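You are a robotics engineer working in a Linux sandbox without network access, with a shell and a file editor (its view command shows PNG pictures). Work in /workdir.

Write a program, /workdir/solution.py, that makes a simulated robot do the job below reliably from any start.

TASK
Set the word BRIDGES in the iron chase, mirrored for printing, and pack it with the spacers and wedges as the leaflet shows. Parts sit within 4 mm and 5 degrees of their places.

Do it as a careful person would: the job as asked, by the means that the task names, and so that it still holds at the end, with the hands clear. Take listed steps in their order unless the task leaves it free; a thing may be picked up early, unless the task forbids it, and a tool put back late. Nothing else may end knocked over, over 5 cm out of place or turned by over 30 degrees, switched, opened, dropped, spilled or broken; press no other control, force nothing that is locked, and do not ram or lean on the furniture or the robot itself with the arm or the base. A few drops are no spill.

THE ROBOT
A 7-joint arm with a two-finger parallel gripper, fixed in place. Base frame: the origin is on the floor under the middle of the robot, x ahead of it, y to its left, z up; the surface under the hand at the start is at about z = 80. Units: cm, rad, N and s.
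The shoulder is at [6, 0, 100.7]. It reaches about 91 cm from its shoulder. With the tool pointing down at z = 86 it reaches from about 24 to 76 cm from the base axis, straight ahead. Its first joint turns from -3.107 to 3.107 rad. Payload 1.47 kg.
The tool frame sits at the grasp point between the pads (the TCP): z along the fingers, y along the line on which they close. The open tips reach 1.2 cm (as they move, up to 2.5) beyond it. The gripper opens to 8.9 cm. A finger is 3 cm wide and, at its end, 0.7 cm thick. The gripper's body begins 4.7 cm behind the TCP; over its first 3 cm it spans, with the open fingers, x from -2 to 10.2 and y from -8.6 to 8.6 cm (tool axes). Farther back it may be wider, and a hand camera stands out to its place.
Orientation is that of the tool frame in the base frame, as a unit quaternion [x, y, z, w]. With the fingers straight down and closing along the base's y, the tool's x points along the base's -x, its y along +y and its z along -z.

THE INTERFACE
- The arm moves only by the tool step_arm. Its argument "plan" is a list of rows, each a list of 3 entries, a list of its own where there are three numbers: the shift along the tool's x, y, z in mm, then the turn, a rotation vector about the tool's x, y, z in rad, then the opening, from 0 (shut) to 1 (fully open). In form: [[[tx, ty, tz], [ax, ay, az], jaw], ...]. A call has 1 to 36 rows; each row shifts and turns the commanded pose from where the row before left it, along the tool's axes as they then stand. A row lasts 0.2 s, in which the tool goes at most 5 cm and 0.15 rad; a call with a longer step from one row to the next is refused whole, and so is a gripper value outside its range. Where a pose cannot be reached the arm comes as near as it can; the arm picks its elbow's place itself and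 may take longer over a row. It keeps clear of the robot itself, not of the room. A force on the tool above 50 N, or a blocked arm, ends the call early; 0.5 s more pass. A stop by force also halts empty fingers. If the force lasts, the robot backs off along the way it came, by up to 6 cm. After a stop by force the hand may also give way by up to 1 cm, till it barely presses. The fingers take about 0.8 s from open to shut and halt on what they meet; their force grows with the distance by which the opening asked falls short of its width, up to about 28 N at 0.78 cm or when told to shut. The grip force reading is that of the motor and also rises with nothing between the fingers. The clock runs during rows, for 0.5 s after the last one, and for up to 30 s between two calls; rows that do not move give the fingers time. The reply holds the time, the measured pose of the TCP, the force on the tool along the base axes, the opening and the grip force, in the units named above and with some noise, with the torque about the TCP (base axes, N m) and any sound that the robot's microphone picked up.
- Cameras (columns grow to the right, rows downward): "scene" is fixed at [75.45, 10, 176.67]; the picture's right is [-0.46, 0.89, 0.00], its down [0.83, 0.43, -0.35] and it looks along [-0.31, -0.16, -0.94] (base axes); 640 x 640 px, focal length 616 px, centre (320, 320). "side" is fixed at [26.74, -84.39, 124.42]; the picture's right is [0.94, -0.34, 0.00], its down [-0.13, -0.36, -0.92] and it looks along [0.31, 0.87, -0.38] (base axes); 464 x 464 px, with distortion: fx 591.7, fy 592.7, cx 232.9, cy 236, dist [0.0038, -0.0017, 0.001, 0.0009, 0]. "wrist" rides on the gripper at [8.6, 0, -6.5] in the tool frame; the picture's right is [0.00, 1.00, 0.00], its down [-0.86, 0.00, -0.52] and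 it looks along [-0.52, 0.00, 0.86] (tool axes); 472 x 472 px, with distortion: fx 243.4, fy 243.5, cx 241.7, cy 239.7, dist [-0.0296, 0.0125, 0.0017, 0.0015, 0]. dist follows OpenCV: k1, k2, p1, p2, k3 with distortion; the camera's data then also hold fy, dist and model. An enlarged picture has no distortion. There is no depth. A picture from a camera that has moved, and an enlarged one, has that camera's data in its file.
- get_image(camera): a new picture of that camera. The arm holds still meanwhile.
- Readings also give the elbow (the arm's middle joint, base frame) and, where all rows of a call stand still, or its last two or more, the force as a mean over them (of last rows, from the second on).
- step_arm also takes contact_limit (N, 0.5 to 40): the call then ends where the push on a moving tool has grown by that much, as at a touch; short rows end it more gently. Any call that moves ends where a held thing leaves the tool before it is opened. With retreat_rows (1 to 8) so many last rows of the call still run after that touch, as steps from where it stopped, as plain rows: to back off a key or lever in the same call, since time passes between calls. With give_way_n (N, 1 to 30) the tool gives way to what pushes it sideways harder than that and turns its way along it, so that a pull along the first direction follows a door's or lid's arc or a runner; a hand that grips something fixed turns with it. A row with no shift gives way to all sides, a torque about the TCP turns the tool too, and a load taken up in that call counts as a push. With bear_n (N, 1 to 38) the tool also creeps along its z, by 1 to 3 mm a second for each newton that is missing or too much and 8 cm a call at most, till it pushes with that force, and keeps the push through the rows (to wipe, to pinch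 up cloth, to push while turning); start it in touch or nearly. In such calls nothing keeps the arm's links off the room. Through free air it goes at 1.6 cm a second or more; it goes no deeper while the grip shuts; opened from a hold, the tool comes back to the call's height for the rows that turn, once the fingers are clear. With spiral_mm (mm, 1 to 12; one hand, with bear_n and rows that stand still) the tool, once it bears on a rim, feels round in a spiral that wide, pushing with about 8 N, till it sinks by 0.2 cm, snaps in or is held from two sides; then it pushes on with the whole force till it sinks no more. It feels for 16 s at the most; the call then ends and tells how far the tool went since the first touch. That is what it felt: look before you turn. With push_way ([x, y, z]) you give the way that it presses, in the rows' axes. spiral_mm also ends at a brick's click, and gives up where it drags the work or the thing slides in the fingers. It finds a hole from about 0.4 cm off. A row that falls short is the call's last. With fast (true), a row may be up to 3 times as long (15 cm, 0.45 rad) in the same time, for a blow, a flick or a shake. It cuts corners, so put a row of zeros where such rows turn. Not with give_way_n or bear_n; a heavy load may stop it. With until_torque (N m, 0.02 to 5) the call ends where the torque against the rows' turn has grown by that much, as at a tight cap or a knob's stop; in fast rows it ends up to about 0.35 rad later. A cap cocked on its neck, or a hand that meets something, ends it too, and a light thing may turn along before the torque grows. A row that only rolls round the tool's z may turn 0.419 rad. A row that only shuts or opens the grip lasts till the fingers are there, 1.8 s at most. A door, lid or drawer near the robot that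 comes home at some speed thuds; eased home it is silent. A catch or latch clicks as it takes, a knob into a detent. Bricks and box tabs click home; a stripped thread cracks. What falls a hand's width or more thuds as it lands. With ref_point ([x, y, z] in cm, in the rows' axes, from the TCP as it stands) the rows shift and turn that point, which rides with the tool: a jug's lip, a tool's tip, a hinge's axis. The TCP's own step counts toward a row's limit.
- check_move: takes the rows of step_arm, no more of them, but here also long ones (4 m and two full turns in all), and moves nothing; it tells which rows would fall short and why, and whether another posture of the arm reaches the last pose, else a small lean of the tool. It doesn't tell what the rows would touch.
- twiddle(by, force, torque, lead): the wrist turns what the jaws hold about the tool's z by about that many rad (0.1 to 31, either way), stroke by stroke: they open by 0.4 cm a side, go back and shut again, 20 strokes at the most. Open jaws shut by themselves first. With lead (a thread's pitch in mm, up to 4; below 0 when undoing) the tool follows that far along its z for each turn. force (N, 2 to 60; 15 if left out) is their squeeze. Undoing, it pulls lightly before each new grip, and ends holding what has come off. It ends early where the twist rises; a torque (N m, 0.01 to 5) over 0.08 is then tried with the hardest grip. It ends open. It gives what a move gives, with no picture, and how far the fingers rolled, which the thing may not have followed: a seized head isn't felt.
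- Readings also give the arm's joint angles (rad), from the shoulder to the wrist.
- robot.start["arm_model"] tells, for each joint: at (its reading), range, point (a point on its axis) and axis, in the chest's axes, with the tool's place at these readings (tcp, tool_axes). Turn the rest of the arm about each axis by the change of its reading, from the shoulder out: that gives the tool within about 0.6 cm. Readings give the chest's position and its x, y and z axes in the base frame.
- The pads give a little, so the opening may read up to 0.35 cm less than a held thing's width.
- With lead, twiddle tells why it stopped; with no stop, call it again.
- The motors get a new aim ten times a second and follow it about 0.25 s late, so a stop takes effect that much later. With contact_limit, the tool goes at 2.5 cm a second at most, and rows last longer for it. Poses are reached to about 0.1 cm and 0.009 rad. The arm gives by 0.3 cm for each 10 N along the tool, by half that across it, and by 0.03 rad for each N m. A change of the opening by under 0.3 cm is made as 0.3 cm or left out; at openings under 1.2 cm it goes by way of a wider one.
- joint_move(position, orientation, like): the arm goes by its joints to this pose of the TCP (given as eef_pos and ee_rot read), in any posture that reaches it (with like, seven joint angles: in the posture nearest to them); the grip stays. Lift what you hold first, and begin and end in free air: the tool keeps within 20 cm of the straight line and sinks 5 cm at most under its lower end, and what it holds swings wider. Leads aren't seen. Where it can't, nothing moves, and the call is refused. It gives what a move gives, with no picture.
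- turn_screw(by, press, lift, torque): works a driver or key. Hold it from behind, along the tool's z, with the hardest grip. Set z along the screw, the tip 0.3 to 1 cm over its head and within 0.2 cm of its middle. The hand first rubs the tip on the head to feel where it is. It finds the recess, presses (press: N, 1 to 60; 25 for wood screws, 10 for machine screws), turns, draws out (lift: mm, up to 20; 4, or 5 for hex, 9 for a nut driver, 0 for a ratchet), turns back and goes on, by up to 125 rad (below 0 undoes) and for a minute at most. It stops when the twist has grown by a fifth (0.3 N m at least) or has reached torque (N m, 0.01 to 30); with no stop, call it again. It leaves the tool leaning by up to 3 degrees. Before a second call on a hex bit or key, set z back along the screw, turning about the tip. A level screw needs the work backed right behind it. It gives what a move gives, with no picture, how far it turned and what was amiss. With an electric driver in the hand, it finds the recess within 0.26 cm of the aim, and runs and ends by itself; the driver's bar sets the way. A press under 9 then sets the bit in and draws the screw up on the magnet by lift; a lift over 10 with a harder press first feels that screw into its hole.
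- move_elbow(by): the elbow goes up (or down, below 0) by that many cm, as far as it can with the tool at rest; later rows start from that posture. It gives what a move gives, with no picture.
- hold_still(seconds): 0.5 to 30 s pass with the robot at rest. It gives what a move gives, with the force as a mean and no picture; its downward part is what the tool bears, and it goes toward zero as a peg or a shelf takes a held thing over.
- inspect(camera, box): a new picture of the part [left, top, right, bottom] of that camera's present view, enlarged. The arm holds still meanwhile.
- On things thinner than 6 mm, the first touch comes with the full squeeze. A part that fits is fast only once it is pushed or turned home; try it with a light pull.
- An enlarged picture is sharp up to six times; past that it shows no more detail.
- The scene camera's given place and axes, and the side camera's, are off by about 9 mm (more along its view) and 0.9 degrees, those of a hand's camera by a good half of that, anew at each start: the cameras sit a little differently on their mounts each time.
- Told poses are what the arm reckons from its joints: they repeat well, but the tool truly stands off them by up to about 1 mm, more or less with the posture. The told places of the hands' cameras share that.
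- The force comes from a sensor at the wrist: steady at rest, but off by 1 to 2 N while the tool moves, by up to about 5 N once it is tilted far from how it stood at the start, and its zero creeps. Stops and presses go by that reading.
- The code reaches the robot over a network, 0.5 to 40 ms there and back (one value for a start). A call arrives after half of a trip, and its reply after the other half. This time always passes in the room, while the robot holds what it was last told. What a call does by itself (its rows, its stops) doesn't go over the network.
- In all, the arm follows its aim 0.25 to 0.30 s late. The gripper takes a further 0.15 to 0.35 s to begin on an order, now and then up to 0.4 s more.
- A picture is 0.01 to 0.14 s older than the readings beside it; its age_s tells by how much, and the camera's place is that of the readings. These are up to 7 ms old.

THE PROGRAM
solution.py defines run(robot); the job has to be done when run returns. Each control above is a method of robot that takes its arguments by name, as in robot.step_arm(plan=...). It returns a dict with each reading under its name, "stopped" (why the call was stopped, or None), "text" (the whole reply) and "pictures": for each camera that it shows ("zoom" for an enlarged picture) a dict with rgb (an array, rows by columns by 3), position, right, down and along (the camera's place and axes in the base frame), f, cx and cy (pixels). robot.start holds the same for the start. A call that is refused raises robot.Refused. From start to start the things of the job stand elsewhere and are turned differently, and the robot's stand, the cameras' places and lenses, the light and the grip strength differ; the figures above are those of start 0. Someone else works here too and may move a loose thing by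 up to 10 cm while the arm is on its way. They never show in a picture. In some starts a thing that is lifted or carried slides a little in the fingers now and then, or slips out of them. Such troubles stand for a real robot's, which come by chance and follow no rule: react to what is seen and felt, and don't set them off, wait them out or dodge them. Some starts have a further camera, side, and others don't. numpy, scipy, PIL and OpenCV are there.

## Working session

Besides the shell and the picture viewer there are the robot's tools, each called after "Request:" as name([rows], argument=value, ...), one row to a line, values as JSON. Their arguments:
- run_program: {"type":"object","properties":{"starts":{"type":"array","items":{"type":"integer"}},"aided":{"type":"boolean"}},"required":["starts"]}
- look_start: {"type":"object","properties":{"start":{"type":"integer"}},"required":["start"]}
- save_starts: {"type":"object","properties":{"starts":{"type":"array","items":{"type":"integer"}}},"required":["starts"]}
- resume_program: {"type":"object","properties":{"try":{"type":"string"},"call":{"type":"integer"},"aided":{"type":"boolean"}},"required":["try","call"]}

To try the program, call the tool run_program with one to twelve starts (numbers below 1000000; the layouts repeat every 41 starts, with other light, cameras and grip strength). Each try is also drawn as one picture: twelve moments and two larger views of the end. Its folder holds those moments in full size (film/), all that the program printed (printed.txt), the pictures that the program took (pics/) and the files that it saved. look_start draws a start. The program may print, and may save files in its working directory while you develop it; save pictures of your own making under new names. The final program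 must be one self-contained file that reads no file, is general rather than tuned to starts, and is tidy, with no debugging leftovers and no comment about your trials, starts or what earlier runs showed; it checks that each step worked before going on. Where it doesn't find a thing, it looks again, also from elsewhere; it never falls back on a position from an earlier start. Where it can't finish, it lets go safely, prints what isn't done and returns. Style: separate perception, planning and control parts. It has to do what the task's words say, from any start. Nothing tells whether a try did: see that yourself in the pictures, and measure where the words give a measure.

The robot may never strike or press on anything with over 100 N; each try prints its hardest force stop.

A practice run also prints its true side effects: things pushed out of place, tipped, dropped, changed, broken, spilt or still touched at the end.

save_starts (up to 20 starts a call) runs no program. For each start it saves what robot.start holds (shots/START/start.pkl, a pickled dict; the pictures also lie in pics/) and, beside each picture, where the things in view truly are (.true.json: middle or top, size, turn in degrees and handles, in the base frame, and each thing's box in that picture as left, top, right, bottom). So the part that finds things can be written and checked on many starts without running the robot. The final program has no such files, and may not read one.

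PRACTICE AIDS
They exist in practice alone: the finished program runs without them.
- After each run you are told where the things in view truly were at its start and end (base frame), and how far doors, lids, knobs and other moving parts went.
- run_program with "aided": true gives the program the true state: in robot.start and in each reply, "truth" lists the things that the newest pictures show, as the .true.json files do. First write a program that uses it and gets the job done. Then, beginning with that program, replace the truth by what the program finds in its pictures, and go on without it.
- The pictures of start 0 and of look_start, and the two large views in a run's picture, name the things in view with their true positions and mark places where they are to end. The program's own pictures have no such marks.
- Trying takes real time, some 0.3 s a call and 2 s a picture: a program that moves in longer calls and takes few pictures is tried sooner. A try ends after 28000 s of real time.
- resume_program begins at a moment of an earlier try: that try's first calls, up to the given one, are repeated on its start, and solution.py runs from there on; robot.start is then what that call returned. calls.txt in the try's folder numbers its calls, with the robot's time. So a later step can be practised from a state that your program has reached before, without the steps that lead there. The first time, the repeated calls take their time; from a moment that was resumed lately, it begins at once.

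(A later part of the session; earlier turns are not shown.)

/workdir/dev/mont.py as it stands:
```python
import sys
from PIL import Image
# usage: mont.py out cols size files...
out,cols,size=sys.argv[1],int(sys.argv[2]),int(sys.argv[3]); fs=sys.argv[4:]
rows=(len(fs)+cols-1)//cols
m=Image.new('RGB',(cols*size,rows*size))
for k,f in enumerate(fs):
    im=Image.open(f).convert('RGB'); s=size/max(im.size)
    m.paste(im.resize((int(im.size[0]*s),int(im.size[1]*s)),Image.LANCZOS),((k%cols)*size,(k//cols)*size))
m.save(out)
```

View /workdir/pics/m2.png

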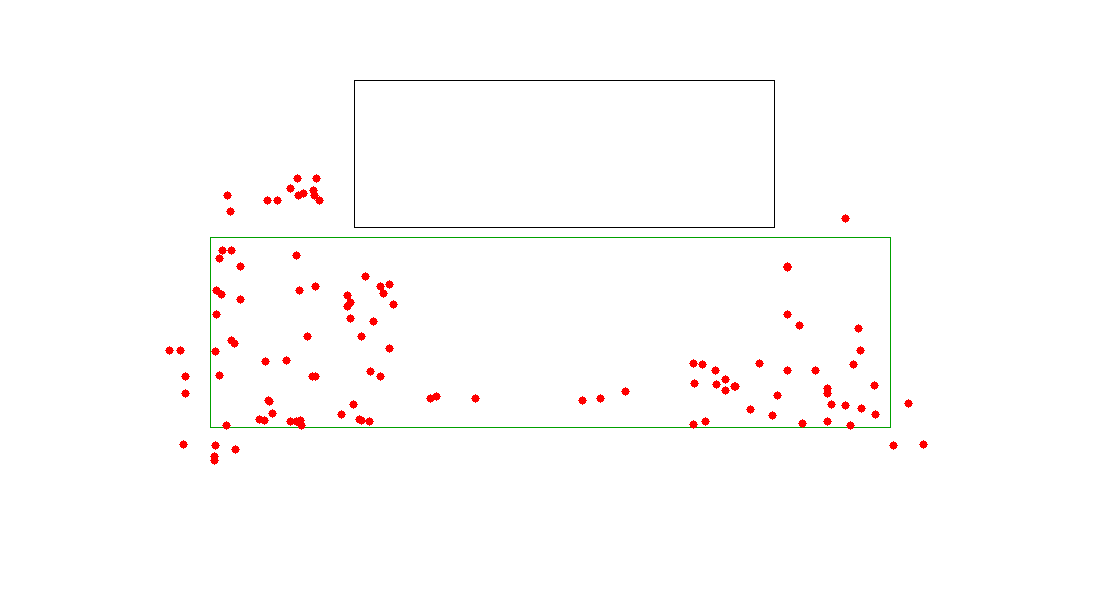

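```bash
mkdir -p /workdir/src && cd /workdir && cat > src/head.py <<'E'
"""Sets the word BRIDGES in the chase and packs it with the spacers and wedges.

The parts of this file: geometry, models of the things, perception, planning, control, the job.
Lengths are in cm and angles in rad.  A pose is a 4 x 4 matrix in the robot's base frame.
"""
import itertools
from dataclasses import dataclass, field

import cv2
import numpy as np
from scipy import ndimage
from scipy.spatial.transform import Rotation
E
cat > src/geometry.py <<'E'
from head import *
# ======================================================================================
# Geometry
# ======================================================================================

X, Y, Z = np.eye(3)


def unit(v):
    v = np.asarray(v, float)
    return v / (np.linalg.norm(v, axis=-1, keepdims=True) + 1e-12)


def wrap(angle):
    return (angle + np.pi) % (2 * np.pi) - np.pi


def spin(rotvec):
    return Rotation.from_rotvec(rotvec).as_matrix()


def rotvec_of(matrix):
    return Rotation.from_matrix(matrix).as_rotvec()


def swing(a, b):
    """The smallest rotation that turns the unit vector a into b."""
    axis = np.cross(a, b)
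    return spin(unit(axis) * np.arctan2(np.linalg.norm(axis), a @ b))


def make_pose(position=(0, 0, 0), rotation=np.eye(3)):
    position, rotation = np.asarray(position, float), np.asarray(rotation, float)
    pose = np.zeros(np.broadcast_shapes(position.shape[:-1], rotation.shape[:-2]) + (4, 4))
    pose[..., :3, :3], pose[..., :3, 3], pose[..., 3, 3] = rotation, position, 1
    return pose


def inverse(pose):
    return np.linalg.inv(pose)


def carry(pose, points):
    """Points given in the frame of a pose, in the frame that the pose is given in."""
    return np.asarray(points, float) @ pose[:3, :3].T + pose[:3, 3]


def shifted(pose, shift):
    return make_pose(pose[:3, 3] + shift, pose[:3, :3])


def pointing(heading, lean=(0, 0)):
    """Tool axes: fingers down, camera side towards the heading, then leaning by a level rotation vector."""
    c, s = np.cos(heading), np.sin(heading)
    return spin([*lean, 0]) @ np.array([[c, s, 0], [s, -c, 0], [0, 0, -1]])


def stance_of(tool, near=None):
    """A tool pose as (x, y, z, heading, lean x, lean y), its heading within half a turn of near."""
    lean = swing(-Z, tool[:3, 2])
    side = lean.T @ tool[:3, 0]
    near = np.arctan2(tool[1, 3], tool[0, 3]) if near is None else near
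    return np.r_[tool[:3, 3], near + wrap(np.arctan2(side[1], side[0]) - near), rotvec_of(lean)[:2]]


def pose_of(stance):
    return make_pose(stance[:3], pointing(stance[3], stance[4:]))


def between(a, b, step, turn):
    """Evenly spaced stances after a, up to b."""
    count = int(np.ceil(max(np.linalg.norm((b - a)[:3]) / step,
                            (abs(b[3] - a[3]) + np.linalg.norm((b - a)[4:])) / turn, 1)))
    return [a + (b - a) * (i + 1) / count for i in range(count)]


class Boxes:
    """A set of oriented boxes."""

    def __init__(self, centres=(), axes=(), halves=()):
        self.centres, self.axes = np.reshape(centres, (-1, 3)), np.reshape(axes, (-1, 3, 3))
        self.halves = np.reshape(halves, (-1, 3))

    @classmethod
    def spanning(cls, *spans):
        """Axis-parallel boxes, each given as (x0, x1, y0, y1, z0, z1)."""
        spans = np.reshape(spans, (-1, 3, 2))
        return cls(spans.mean(2), np.tile(np.eye(3), (len(spans), 1, 1)), np.ptp(spans, axis=2) / 2)

    def __len__(self):
        return len(self.centres)

    def __add__(self, other):
        return Boxes(np.r_[self.centres, other.centres], np.r_[self.axes, other.axes], np.r_[self.halves, other.halves])

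    def grown(self, margin):
        return Boxes(self.centres, self.axes, self.halves + margin)

    def placed(self, poses):
        """The set at one pose, or a copy of it at each of several poses."""
        poses = np.reshape(poses, (-1, 1, 4, 4))
        centres = (poses[..., :3, :3] @ self.centres[..., None])[..., 0] + poses[..., :3, 3]
        return Boxes(centres, poses[..., :3, :3] @ self.axes, np.tile(self.halves, (len(poses), 1)))

    def corners(self):
        signs = np.array(list(itertools.product((-1, 1), repeat=3)))
        return self.centres[:, None] + (signs * self.halves[:, None]) @ self.axes.transpose(0, 2, 1)

    def distances(self, points):
        """Distance of each point (rows) from each box (columns), below zero inside."""
        out = np.abs(np.einsum('pbi,bij->pbj', points[:, None] - self.centres, self.axes)) - self.halves
        return np.linalg.norm(np.maximum(out, 0), axis=2) + np.minimum(out.max(2), 0)

    def gaps(self, other, most):
        """For each box, its clearance from the other set (separating axes), counted up to most."""
        result = np.full(len(self), float(most))
        i, j = np.nonzero(other.distances(self.centres) - np.linalg.norm(self.halves, axis=1)[:, None] < most)
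        a, b = self.axes[i].transpose(0, 2, 1), other.axes[j].transpose(0, 2, 1)
        normals = np.concatenate([a, b, unit(np.cross(a[:, :, None], b[:, None]).reshape(-1, 9, 3) + 1e-7)], 1)
        apart = (np.abs(normals @ (self.centres[i] - other.centres[j])[..., None])
                 - np.abs(normals @ self.axes[i]) @ self.halves[i][..., None]
                 - np.abs(normals @ other.axes[j]) @ other.halves[j][..., None])
        np.minimum.at(result, i, apart.max(axis=(1, 2), initial=-np.inf))
        return result

    def hide(self, eye, points, slack=0.08):
        """Which points have a box between them and the eye."""
        rays = eye - points
        origin = np.einsum('pbi,bij->pbj', points[:, None] - self.centres, self.axes)
        way = np.einsum('pi,bij->pbj', unit(rays), self.axes) + 1e-9
        a, b = (-self.halves - origin) / way, (self.halves - origin) / way
        enter = np.maximum(np.minimum(a, b).max(2), 0)
        leave = np.minimum(np.maximum(a, b).min(2), np.linalg.norm(rays, axis=1)[:, None])
        return (leave - enter > slack).any(1)
E
cat > src/hand.py <<'E'
from geometry import *
# ======================================================================================
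# Models of the hand and the things
# ======================================================================================

WIDEST_GAP = 8.89
FINGER_HALF_WIDTH = 1.5


def tip_reach(gap):
    """How far the fingertips stand beyond the TCP; they swing on links 5.5 cm long."""
    return np.sqrt(5.5 ** 2 - (3.5465 - (WIDEST_GAP - gap) / 2) ** 2) - 3.0


def finger_boxes(gap):
    tip, pad = tip_reach(gap), gap / 2
    steps = [(FINGER_HALF_WIDTH, 0.82, 0, 0.75), (FINGER_HALF_WIDTH, 1.45, 0.75, 3.2), (1.7, 2.6, 3.2, 4.8)]
    return Boxes.spanning(*[(-half, half, side * pad, side * (pad + thick), tip - start, tip - end)
                            for half, thick, start, end in steps for side in (-1, 1)])


def palm_boxes(gap):
    """The finger links and the gripper's body."""
    return Boxes.spanning((-1.9, 1.9, -gap / 2 - 4.2, gap / 2 + 4.2, -9.5, tip_reach(gap) - 4.8),
                          (-3.8, 3.8, -5.3, 5.3, -15, -5.7))


def wrist_boxes():
    """The connector, the camera, its bracket and the wrist."""
    return Boxes.spanning((-6.8, -3.8, -1.8, 1.8, -12.5, -7.8), (6.8, 10.3, -1.8, 1.8, -8.7, -4.7),
                          (3.8, 9.5, -1.8, 1.8, -13, -7), (-5, 5, -5, 5, -29, -15))
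E
cat > src/control.py <<'E'
from hand import *
# ======================================================================================
# Control
# ======================================================================================


class Arm:
    """Turns stances into rows and keeps track of where the arm was sent and where it is."""

    def __init__(self, robot):
        self.robot = robot
        self.read(robot.start)
        self.opening = self.gap
        azimuth = np.arctan2(self.tool[1, 3], self.tool[0, 3])
        self.aim = stance_of(self.tool, azimuth - robot.start['joint angles'][6])

    def read(self, reply):
        self.tool = make_pose(reply['eef_pos'], Rotation.from_quat(reply['ee_rot']).as_matrix())
        self.gap, self.force = reply['finger_gap'], np.array(reply['force'])
        self.reply = reply

    def rows(self, stances):
        poses = [pose_of(s) for s in [self.aim, *stances]]
        steps = [inverse(a) @ b for a, b in zip(poses, poses[1:])]
        jaw = float(np.clip(self.opening / WIDEST_GAP, 0, 1))
        return [[(10 * s[:3, 3]).tolist(), rotvec_of(s[:3, :3]).tolist(), jaw] for s in steps]

    def spread(self, way, step, turn):
        """Stances along a way, with a rest at each of its corners."""
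        return [s for a, b in zip([self.aim, *way], way) for s in between(a, b, step, turn) + [b]]

    def can_follow(self, way):
        stances = [s for a, b in zip([self.aim, *way], way) for s in between(a, b, 20, 0.6)]
        return not self.robot.check_move(plan=self.rows(stances))['would fall short']

    def follow(self, way, step=4.0, turn=0.14, limit=None):
        """Goes through the stances of a way.  Returns whether it got to the end without a stop."""
        stances = self.spread(way, step, turn)
        for first in range(0, len(stances), 36):
            batch = stances[first:first + 36]
            guard = {} if limit is None else {'contact_limit': limit}
            self.read(self.robot.step_arm(plan=self.rows(batch), **guard))
            if self.reply['stopped']:
                self.aim = self.stop_point([self.aim, *batch])
                return False
            self.aim = batch[-1]
            error = stance_of(self.tool, self.aim[3]) - self.aim
            self.aim = self.aim + error * (1 if np.linalg.norm(error[:3]) > 0.3 else 0.3)
        return True

    def stop_point(self, stances):
        """Where on its way the commanded pose was left by a stop."""
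        way = np.array([s for a, b in zip(stances, stances[1:]) for s in between(a, b, 0.02, 0.002)])
        here = stance_of(self.tool, way[np.argmin(np.linalg.norm(way[:, :3] - self.tool[:3, 3], axis=1)), 3])
        misses = np.linalg.norm((way - here) * [1, 1, 1, 10, 10, 10], axis=1)
        return way[np.argmin(misses)] if misses.min() < 0.4 else here

    def go(self, tool, **how):
        return self.follow([stance_of(tool, self.aim[3])], **how)

    def shift(self, by, **how):
        return self.follow([self.aim + np.r_[by, 0, 0, 0]], **how)

    def set_gap(self, gap):
        self.opening = gap
        self.read(self.robot.step_arm(plan=self.rows([self.aim])))
        return self.gap

    def picture(self, camera, box):
        return self.robot.inspect(camera=camera, box=[int(round(b)) for b in box])['pictures']['zoom']
E
cat > dev/e5.py <<'E'
from control import *
import pickle
def run(robot):
    a=Arm(robot); log=[]
    T={}
    def note(st):
        for t in st.get('truth',[]):
            if 'centre' in t and 'size' in t and not any(o['centre']==t['centre'] for o in T.setdefault(t['name'],[])): T[t['name']].append(t)
    note(robot.start)
    w=robot.start['pictures']['wrist']
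    mount=inverse(a.tool)@make_pose(w['position'],np.array([w['right'],w['down'],w['along']]).T)
    def shoot(tag,box,cam='wrist'):
        r=robot.inspect(camera=cam,box=[int(round(b)) for b in box]); note(r)
        log.append((tag,r['pictures']['zoom'],a.tool.copy(),a.gap))
    def reach(T):
        W=T[:3,3]-24.7*T[:3,2]; s=np.array([6,0,100.7]); t=s-W; t=unit(t-(t@T[:3,2])*T[:3,2]); return np.linalg.norm(W+7.6*t-s)
    def look(tag,P,dist,wish,h,beta,half,zmin):
        ray=np.array([0,np.sin(beta),np.cos(beta)]); out=unit(np.r_[P[:2],0])
        for k in np.arange(0,1,0.1):
            d=unit(np.array(wish)+k*out); R0=pointing(h); R=swing(R0@mount[:3,:3]@ray,d)@R0
            Tl=make_pose(P-dist*d-R@mount[:3,3],R)
            low=(finger_boxes(0)+wrist_boxes()).placed(Tl).corners()[...,2].min()
            if low<zmin: Tl=shifted(Tl,d*(zmin-low)/d[2])
            if reach(Tl)<61 and np.hypot(*Tl[:2,3])>26: break
        s=stance_of(Tl)
        if not a.can_follow([s]): print(tag,'cannot',np.round(s,2),robot.check_move(plan=a.rows(between(a.aim,s,20,.6)))['text'][:300]); return
        ok=a.follow([s]); 
        if not ok or tag in('high0','s0','s8','cal0','cal5'): print(tag,k,np.round(s,2),np.round(a.tool[:3,3]-s[:3],2),a.reply['joint angles'],a.reply['stopped'])
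        cy=w['cy']+w['f']*np.tan(beta); cy=max(cy,half)
        shoot(tag,[w['cx']-half,cy-half,w['cx']+half,cy+half] if half<230 else [0,0,472,472])
    a.opening=0
    a.follow([np.r_[a.aim[:2],114,a.aim[3:]],np.r_[40,0,114,0,0,-0.35]])
    print(a.reply['joint angles'],a.reply['elbow']); a.read(robot.move_elbow(by=20)); print(a.reply['joint angles'],a.reply['elbow'])
    shoot('first',[0,0,472,472]); n=robot.start['pictures']['scene']['rgb'].shape; shoot('scene',[0,0,n[1],n[0]],'scene')
    C=np.array(T['iron chase'][0]['centre']); d=np.radians
    look('high0',C+[4,0,0],40,[0,0,-1],0,d(-12),236,109)
    i=0
    for iy,y in enumerate(np.arange(-40,41,16)):
        for x in (-14,0,14)[::1-2*(iy%2)]:
            P=C+[x,y,0]; look(f's{i}',P,38,[0,0,-1],np.arctan2(P[1],P[0])*0,d(-17),135,109); i+=1
    for i,(h,wish,dist) in enumerate([(90,(0.1,0,-1),30),(90,(0.2,-0.55,-1),20),(90,(.1,0.25,-1),21),(0,(0.5,0,-1),22),(0,(0.05,0,-1),20),(-90,(.1,-0.25,-1),21),(-90,(0.2,0.55,-1),20),(-90,(0.1,0,-1),30)]):
        look(f'cal{i}',C,dist,wish,d(h),d(-17),150,87)
    a.follow([np.r_[40,0,105,0,0,0]])
    pickle.dump(dict(log=log,truth=T,mount=mount,start={k:robot.start[k] for k in ('pictures','eef_pos','ee_rot')}),open('survey.pkl','wb'))
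    print('t',a.reply['t'])
E
cat > build.py <<'E'
"""usage: build.py module... (files in src/ or paths) -> solution.py"""
import sys,re,os
mods=sys.argv[1:] or 'head geometry hand parts perception planning control job'.split()
out=[]
for m in mods:
    s=open(m if os.path.exists(m) and m.endswith('.py') else f'src/{m}.py').read()
    s=re.sub(r'^from \w+ import \*\n','',s,flags=re.M)
    out.append(s.strip('\n'))
open('solution.py','w').write('\n\n\n'.join(out)+'\n')
import py_compile; py_compile.compile('solution.py',cfile='/tmp/x.pyc',doraise=True); print(len(open('solution.py').readlines()),'lines')
E
python3 build.py head geometry hand control dev/e5.py
```

```text
296 lines
```

Request:
run_program(starts=[8], aided=true)

```text
start 8: the program crashed; ended at 7 s after 5 calls; force stops 0; side effects: none; picture: runs/008_start8/film.png
truly, at the start (base frame, cm): long spacer middle [70.6, -32.8, 82.3], turned -90.0 degrees; letter b block middle [55.8, 13.1, 82.7], turned -27.0 degrees; letter r block middle [78.4, 18.0, 81.2], turned -91.0 degrees; letter i block middle [62.9, 8.8, 82.7], turned -112.0 degrees; letter d block middle [59.6, 28.1, 81.2], turned 90.0 degrees; letter g block middle [60.9, 20.9, 82.7], turned 63.0 degrees; letter e block middle [69.5, 13.2, 82.7], turned -118.0 degrees; letter s block middle [58.3, -46.0, 81.2], turned -102.0 degrees; short spacer middle [57.6, -35.8, 82.3], turned -24.0 degrees; long spacer middle [65.9, -32.8, 82.3], turned -90.0 degrees; short wedge middle [57.5, -1.6, 83.4], turned -90.0 degrees; long wedge middle [57.5, -14.1, 83.4], turned -90.0 degrees; loan card middle [68.0, 30.0, 80.1], turned -180.0 degrees; ink pad middle [72.0, 43.0, 80.8], turned -90.0 degrees; lease middle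 [45.0, 63.0, 80.0], its own corners [[55.5, 77.9, 80.0], [34.5, 77.9, 80.0], [34.5, 48.2, 80.0], [55.5, 48.2, 80.0]], 100% lying open
truly, at the end (base frame, cm): long spacer middle [70.6, -32.8, 82.3], turned -90.0 degrees; letter b block middle [55.8, 13.1, 82.7], turned -27.0 degrees; letter r block middle [78.4, 18.0, 81.2], turned -91.0 degrees; letter i block middle [62.9, 8.8, 82.7], turned -112.0 degrees; letter d block middle [59.6, 28.1, 81.2], turned 90.0 degrees; letter g block middle [60.9, 20.9, 82.7], turned 63.0 degrees; letter e block middle [69.5, 13.2, 82.7], turned -118.0 degrees; letter s block middle [58.3, -46.0, 81.2], turned -102.0 degrees; short spacer middle [57.6, -35.8, 82.3], turned -24.0 degrees; long spacer middle [65.9, -32.8, 82.3], turned -90.0 degrees; short wedge middle [57.5, -1.6, 83.4], turned -90.0 degrees; long wedge middle [57.5, -14.1, 83.4], turned -90.0 degrees; typesetting board middle [64.1, -9.1, 80.7], turned -90.0 degrees; iron chase middle [67.3, -9.1, 82.1], turned -90.0 degrees
[-0.042, -0.737, 0.026, 2.285, 0.026, 1.239, -0.024] [-9.8, 0.81, 125.9]
[-0.042, -0.737, 0.026, 2.283, 0.024, 1.239, -0.026] [-9.8, 0.81, 125.9]
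Traceback (most recent call last):
  File "solution.py", line 287, in run
    look('high0',C+[4,0,0],40,[0,0,-1],0,d(-12),236,109)
    ~~~~^^^^^^^^^^^^^^^^^^^^^^^^^^^^^^^^^^^^^^^^^^^^^^^^
  File "solution.py", line 277, in look
    if not a.can_follow([s]): print(tag,'cannot',np.round(s,2),robot.check_move(plan=a.rows(between(a.aim,s,20,.6)))['text'][:300]); return
           ~~~~~~~~~~~~^^^^^
  File "solution.py", line 214, in can_follow
    return not self.robot.check_move(plan=self.rows(stances))['would fall short']
               ~~~~~~~~~~~~~~~~~~~~~~~~~~~~~~~~~~~~~~~~~~~~~~^^^^^^^^^^^^^^^^^^^^
KeyError: 'would fall short'
```

```bash
cd /workdir && grep -rh -i "short" runs/00*/printed.txt | head -5; sed -i "s/\['would fall short'\]/.get('would fall short')/" src/control.py && python3 - <<'E'
s=open('dev/e5.py').read()
s=s.replace("    shoot('first'","    print(robot.check_move(plan=a.rows([a.aim+[5,0,0,0,0,0]]))); print(robot.check_move(plan=a.rows([a.aim+[50,0,0,0,0,0]]))); print(robot.check_move(plan=a.rows(between(a.aim,a.aim+[0,0,0,4,0,0],20,.6))))\n    shoot('first'")
open('dev/e5.py','w').write(s)
E
python3 build.py head geometry hand control dev/e5.py
```

```text
{'stopped': None, 'text': 'would fall short: row 1 (row 1: the arm is stretched; short by 4.6 cm and 0.035 rad; no clear posture reaches the last pose from here; it does with the tool turned by [0.105, -0.506, 0.0] rad about the base axes)', 'would fall short': 'row 1 (row 1: the arm is stretched; short by 4.6 cm and 0.035 rad; no clear posture reaches the last pose from here; it does with the tool turned by [0.105, -0.506, 0.0] rad about the base axes)', 'truth': [{'name': 'long spacer', 'centre': [60.6, -32.8, 82.3], 'size': [19.9, 1.3, 1.6], 'yaw': -90.0, 'tilt': 0, 'foot_top_z': [81.5, 83.1]},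 {'name': 'letter b block', 'centre': [49.6, 14.4, 82.7], 'size': [2.6, 4.0, 2.3], 'yaw': -86.0, 'tilt': 0, 'foot_top_z': [81.5, 83.8]}, {'name': 'letter r block', 'centre': [67.2, 19.2, 81.2], 'size': [2.7, 4.0, 2.3], 'yaw': 167.0, 'tilt': 0, 'foot_top_z': [80.0, 82.3]}, {'name': 'letter i block', 'centre': [56.9, 6.6, 82.7], 'size': [1.3, 4.0, 2.3], 'yaw': 81.0, 'tilt': 0, 'foot_top_z': [81.5, 83.8]}, {'name': 'letter d block', 'centre': [41.6, 24.5, 81.2], 'size': [2.8, 4.0, 2.3], 'yaw': 109.0, 'tilt': 0, 'foot_top_z': [80.0, 82.3]}, {'name': 'letter g block', 'centre': [49.6, 7.9, 82.7], 'size': [2.9, 4.0, 2.3], 'yaw': -87.0, 'tilt': 0, 'foot_top_z': [81.5, 83.8]}, {'name': 'letter e block', 'centre': [58.2, 24.3, 82.7], 'size': [2.2, 4.0, 2.3], 'yaw': 71.0, 'tilt': 0, 'foot_top_z': [81.5, 83.8]}, {'name': 'letter s block', 'centre': [45.1, -36.8, 82.7], 'size': [2.4, 4.0, 2.3], 'yaw': -126.0, 'tilt': 0, 'foot_top_z': [81.5, 83.8]}, {'name': 'short spacer', 'centre': [49.0, -23.5, 82.3], 'size': [4.0, 1.3, 1.6], 'yaw': 108.0, 'tilt': 0, 'foot_top_z': [81.5, 83.1]}, {'name': 'long spacer', 'centre': [55.9, -32.8, 82.3], 'size': [19.9, 1.3, 1.6], 'yaw': -90.0, 'tilt': 0, 'foot_top_z': [81.5, 83.1]}, {'name': 'short wedge', 'centre': [47.5, -1.6, 83.4], 'size': [3.8, 1.5, 3.9], 'yaw': -90.0, 'tilt': 0, 'foot_top_z': [81.5, 85.4]}, {'name': 'long wedge', 'centre': [47.5, -14.1, 83.4], 'size': [14.0, 1.5, 3.9], 'yaw': -90.0, 'tilt': 0, 'foot_top_z': [81.5, 85.4]}, {'name': 'typesetting board', 'centre': [54.1, -9.1, 80.7], 'size': [68.0, 19.0, 1.5], 'yaw': -90.0, 'tilt': 0, 'foot_top_z': [80.0, 81.5]}, {'name': 'iron chase', 'centre': [57.3, -9.1, 82.1], 'size': [22.4, 10.7, 1.3], 'yaw': -90.0, 'tilt': 0, 'foot_top_z': [81.5, 82.8]}, {'name': 'printing forme leaflet', 'centre':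 [74.4, -10.5, 93.3], 'size': [42.0, 19.3, 26.5], 'yaw': -90.0, 'tilt': 0, 'foot_top_z': [80.0, 106.5]}], 'pictures': {}}
    return not self.robot.check_move(plan=self.rows(stances))['would fall short']
KeyError: 'would fall short'
297 lines
```

Request:
run_program(starts=[8], aided=true)

```text
start 8: the program ran to its end; ended at 70 s after 89 calls; force stops 0; side effects: none; picture: runs/009_start8/film.png
truly, at the start (base frame, cm): long spacer middle [70.6, -32.8, 82.3], turned -90.0 degrees; letter b block middle [55.8, 13.1, 82.7], turned -27.0 degrees; letter r block middle [78.4, 18.0, 81.2], turned -91.0 degrees; letter i block middle [62.9, 8.8, 82.7], turned -112.0 degrees; letter d block middle [59.6, 28.1, 81.2], turned 90.0 degrees; letter g block middle [60.9, 20.9, 82.7], turned 63.0 degrees; letter e block middle [69.5, 13.2, 82.7], turned -118.0 degrees; letter s block middle [58.3, -46.0, 81.2], turned -102.0 degrees; short spacer middle [57.6, -35.8, 82.3], turned -24.0 degrees; long spacer middle [65.9, -32.8, 82.3], turned -90.0 degrees; short wedge middle [57.5, -1.6, 83.4], turned -90.0 degrees; long wedge middle [57.5, -14.1, 83.4], turned -90.0 degrees; loan card middle [68.0, 30.0, 80.1], turned -180.0 degrees; ink pad middle [72.0, 43.0, 80.8], turned -90.0 degrees; lease middle [45.0, 63.0, 80.0], its own corners [[55.5, 77.9, 80.0], [34.5, 77.9, 80.0], [34.5, 48.2, 80.0], [55.5, 48.2, 80.0]], 100% lying open
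truly, at the end (base frame, cm): long spacer middle [70.6, -32.8, 82.3], turned -90.0 degrees; letter b block middle [55.8, 13.1, 82.7], turned -27.0 degrees; letter r block middle [78.4, 18.0, 81.2], turned -91.0 degrees; letter i block middle [62.9, 8.8, 82.7], turned -112.0 degrees; letter d block middle [59.6, 28.1, 81.2], turned 90.0 degrees; letter g block middle [60.9, 20.9, 82.7], turned 63.0 degrees; letter e block middle [69.5, 13.2, 82.7], turned -118.0 degrees; letter s block middle [58.3, -46.0, 81.2], turned -102.0 degrees; short spacer middle [57.6, -35.8, 82.3], turned -24.0 degrees; long spacer middle [65.9, -32.8, 82.3], turned -90.0 degrees; short wedge middle [57.5, -1.6, 83.4], turned -90.0 degrees; long wedge middle [57.5, -14.1, 83.4], turned -90.0 degrees; typesetting board middle [64.1, -9.1, 80.7], turned -90.0 degrees; iron chase middle [67.3, -9.1, 82.1], turned -90.0 degrees
truly, parts that move: embossing press lever turns from 0 (shut) to 48 (open) degrees: -0 at the start, -0 to -0 on the way, -0 at the end; label printer print key slides from 0 (shut) to 3 (open) mm: -0 at the start, -0 to -0 on the way, -0 at the end
7], 'size': [2.6, 4.0, 2.3], 'yaw': -27.0, 'tilt': 0, 'foot_top_z': [81.5, 83.8]}, {'name': 'letter r block', 'centre': [78.4, 18.0, 81.2], 'size': [2.7, 4.0, 2.3], 'yaw': -91.0, 'tilt': 0, 'foot_top_z': [80.0, 82.3]}, {'name': 'letter i block', 'centre': [62.9, 8.8, 82.7], 'size': [1.3, 4.0, 2.3], 'yaw': -112.0, 'tilt': 0, 'foot_top_z': [81.5, 83.8]}, {'name': 'letter d block', 'centre': [59.6, 28.1, 81.2], 'size': [2.8, 4.0, 2.3], 'yaw': 90.0, 'tilt': 0, 'foot_top_z': [80.0, 82.3]}, {'name': 'letter g block', 'centre': [60.9, 20.9, 82.7], 'size': [2.9, 4.0, 2.3], 'yaw': 63.0, 'tilt': 0, 'foot_top_z': [81.5, 83.8]}, {'name':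 'letter e block', 'centre': [69.5, 13.2, 82.7], 'size': [2.2, 4.0, 2.3], 'yaw': -118.0, 'tilt': 0, 'foot_top_z': [81.5, 83.8]}, {'name': 'letter s block', 'centre': [58.3, -46.0, 81.2], 'size': [2.4, 4.0, 2.3], 'yaw': -102.0, 'tilt': 90, 'foot_top_z': [80.0, 82.4]}, {'name': 'short spacer', 'centre': [57.6, -35.8, 82.3], 'size': [4.0, 1.3, 1.6], 'yaw': -24.0, 'tilt': 0, 'foot_top_z': [81.5, 83.1]}, {'name': 'long spacer', 'centre': [65.9, -32.8, 82.3], 'size': [19.9, 1.3, 1.6], 'yaw': -90.0, 'tilt': 0, 'foot_top_z': [81.5, 83.1]}, {'name': 'short wedge', 'centre': [57.5, -1.6, 83.4], 'size': [3.8, 1.5, 3.9], 'yaw': -90.0, 'tilt': 0, 'foot_top_z': [81.5, 85.4]}, {'name': 'long wedge', 'centre': [57.5, -14.1, 83.4], 'size': [14.0, 1.5, 3.9], 'yaw': -90.0, 'tilt': 0, 'foot_top_z': [81.5, 85.4]}, {'name': 'typesetting board', 'centre': [64.1, -9.1, 80.7], 'size': [68.0, 19.0, 1.5], 'yaw': -90.0, 'tilt': 0, 'foot_top_z': [80.0, 81.5]}, {'name': 'iron chase', 'centre': [67.3, -9.1, 82.1], 'size': [22.4, 10.7, 1.3], 'yaw': -90.0, 'tilt': 0, 'foot_top_z': [81.5, 82.8]}], 'pictures': {}}
high0 0.0 [ 65.41  -9.11 113.24   0.     0.    -0.33] [ 0.04 -0.03  0.02] [-0.089, 0.178, -0.096, 1.459, 0.082, 1.18, -0.199] None
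s0 0.1 [ 4.4460e+01 -4.7130e+01  1.1182e+02  2.0000e-02 -6.0000e-02 -3.2000e-01] [-0.02 -0.06  0.04] [-0.634, 0.298, -0.428, 1.337, 0.38, 1.323, -1.108] None
s8 0.2 [ 6.8710e+01 -1.5890e+01  1.1186e+02  1.0000e-02 -4.0000e-02 -4.4000e-01] [ 0.09  0.08 -0.02] [-0.164, 0.258, -0.127, 1.442, 0.133, 1.012, -0.333] None
cal0 0.0 [ 6.5230e+01 -1.5740e+01  1.0369e+02  1.6000e+00  2.5000e-01 -9.0000e-02] [-0.05 -0.   -0.01] [-0.185, 0.497, -0.262, 1.204, 0.391, 1.475, -2.053] None
cal5 0.0 [ 6.623e+01  4.000e-01  9.276e+01 -1.600e+00 -4.900e-01 -9.000e-02] [ 0.02 -0.04 -0.03] [0.435, 0.489, -0.326, 1.597, -0.394, 1.089, 1.934] None
t 69.5
```

```bash
cd /workdir; sed "s/'truth'.*//" runs/009_start8/printed.txt | head -5; python3 dev/mont.py pics/m1.png 6 280 runs/009_start8/pics/*zoom*.png
```

```text
[-0.044, -0.728, 0.026, 2.276, 0.024, 1.248, -0.023] [-9.6, 0.81, 126.1]
[-0.044, -0.728, 0.026, 2.276, 0.024, 1.248, -0.023] [-9.6, 0.81, 126.1]
{'stopped': None, 'text': 'every row is in reach', 'every row is in reach': '', 
{'stopped': None, 'text': 'would fall short: row 1 (row 1: the arm is stretched; short by 13.0 cm and 0.0 rad; no clear posture reaches the last pose from here)', 'would fall short': 'row 1 (row 1: the arm is stretched; short by 13.0 cm and 0.0 rad; no clear posture reaches the last pose from here)', 
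{'stopped': None, 'text': 'every row is in reach', 'every row is in reach': '', 
```

View /workdir/pics/m1.png

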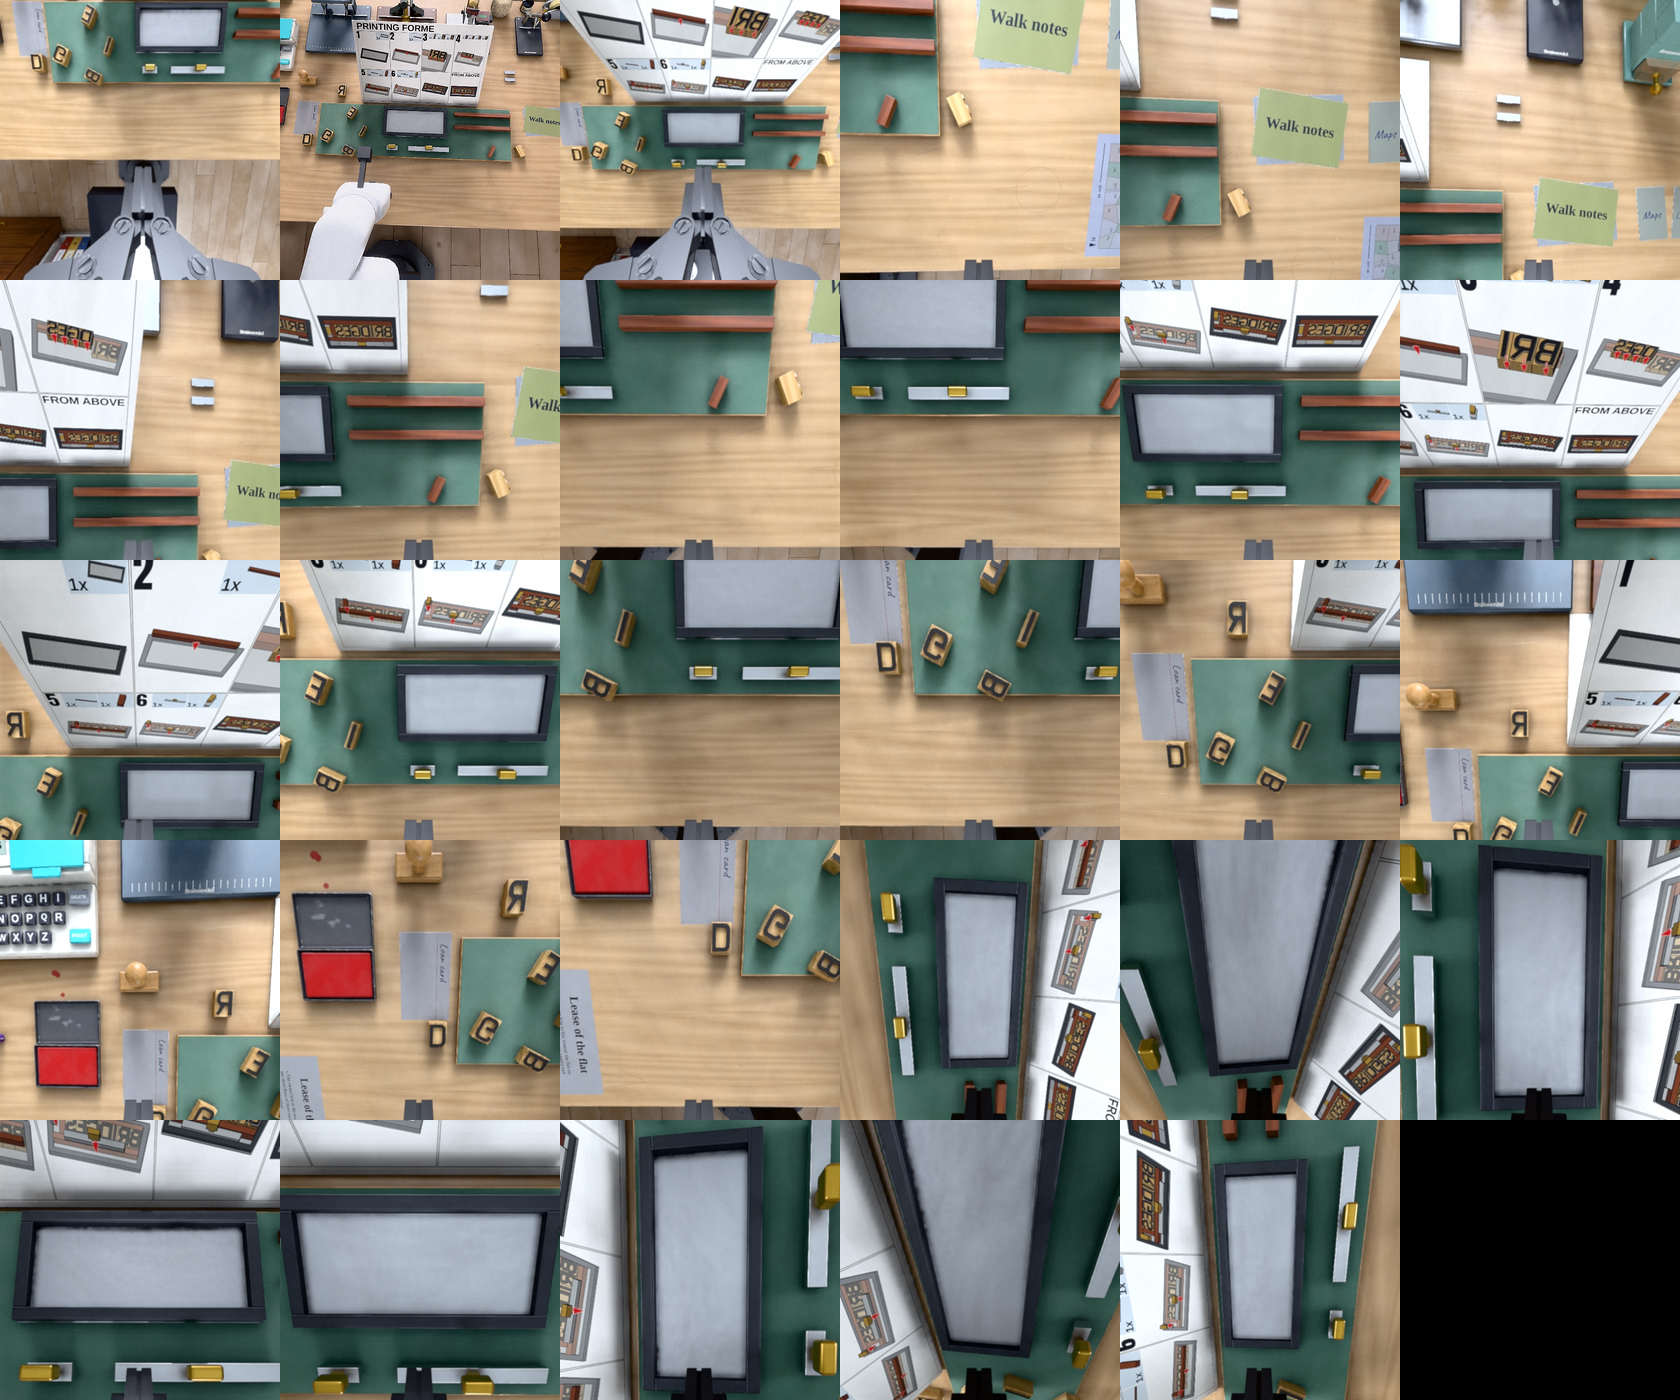

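```bash
cd /workdir && sed -i '/print(robot.check_move(plan=a.rows(\[a.aim+\[5/d; s/if not ok or tag in(.*): print/if not ok: print/; s/    print(a.reply\[.joint angles.\],a.reply\[.elbow.\]); a.read.*//' dev/e5.py && python3 build.py head geometry hand control dev/e5.py
```

```text
296 lines
```

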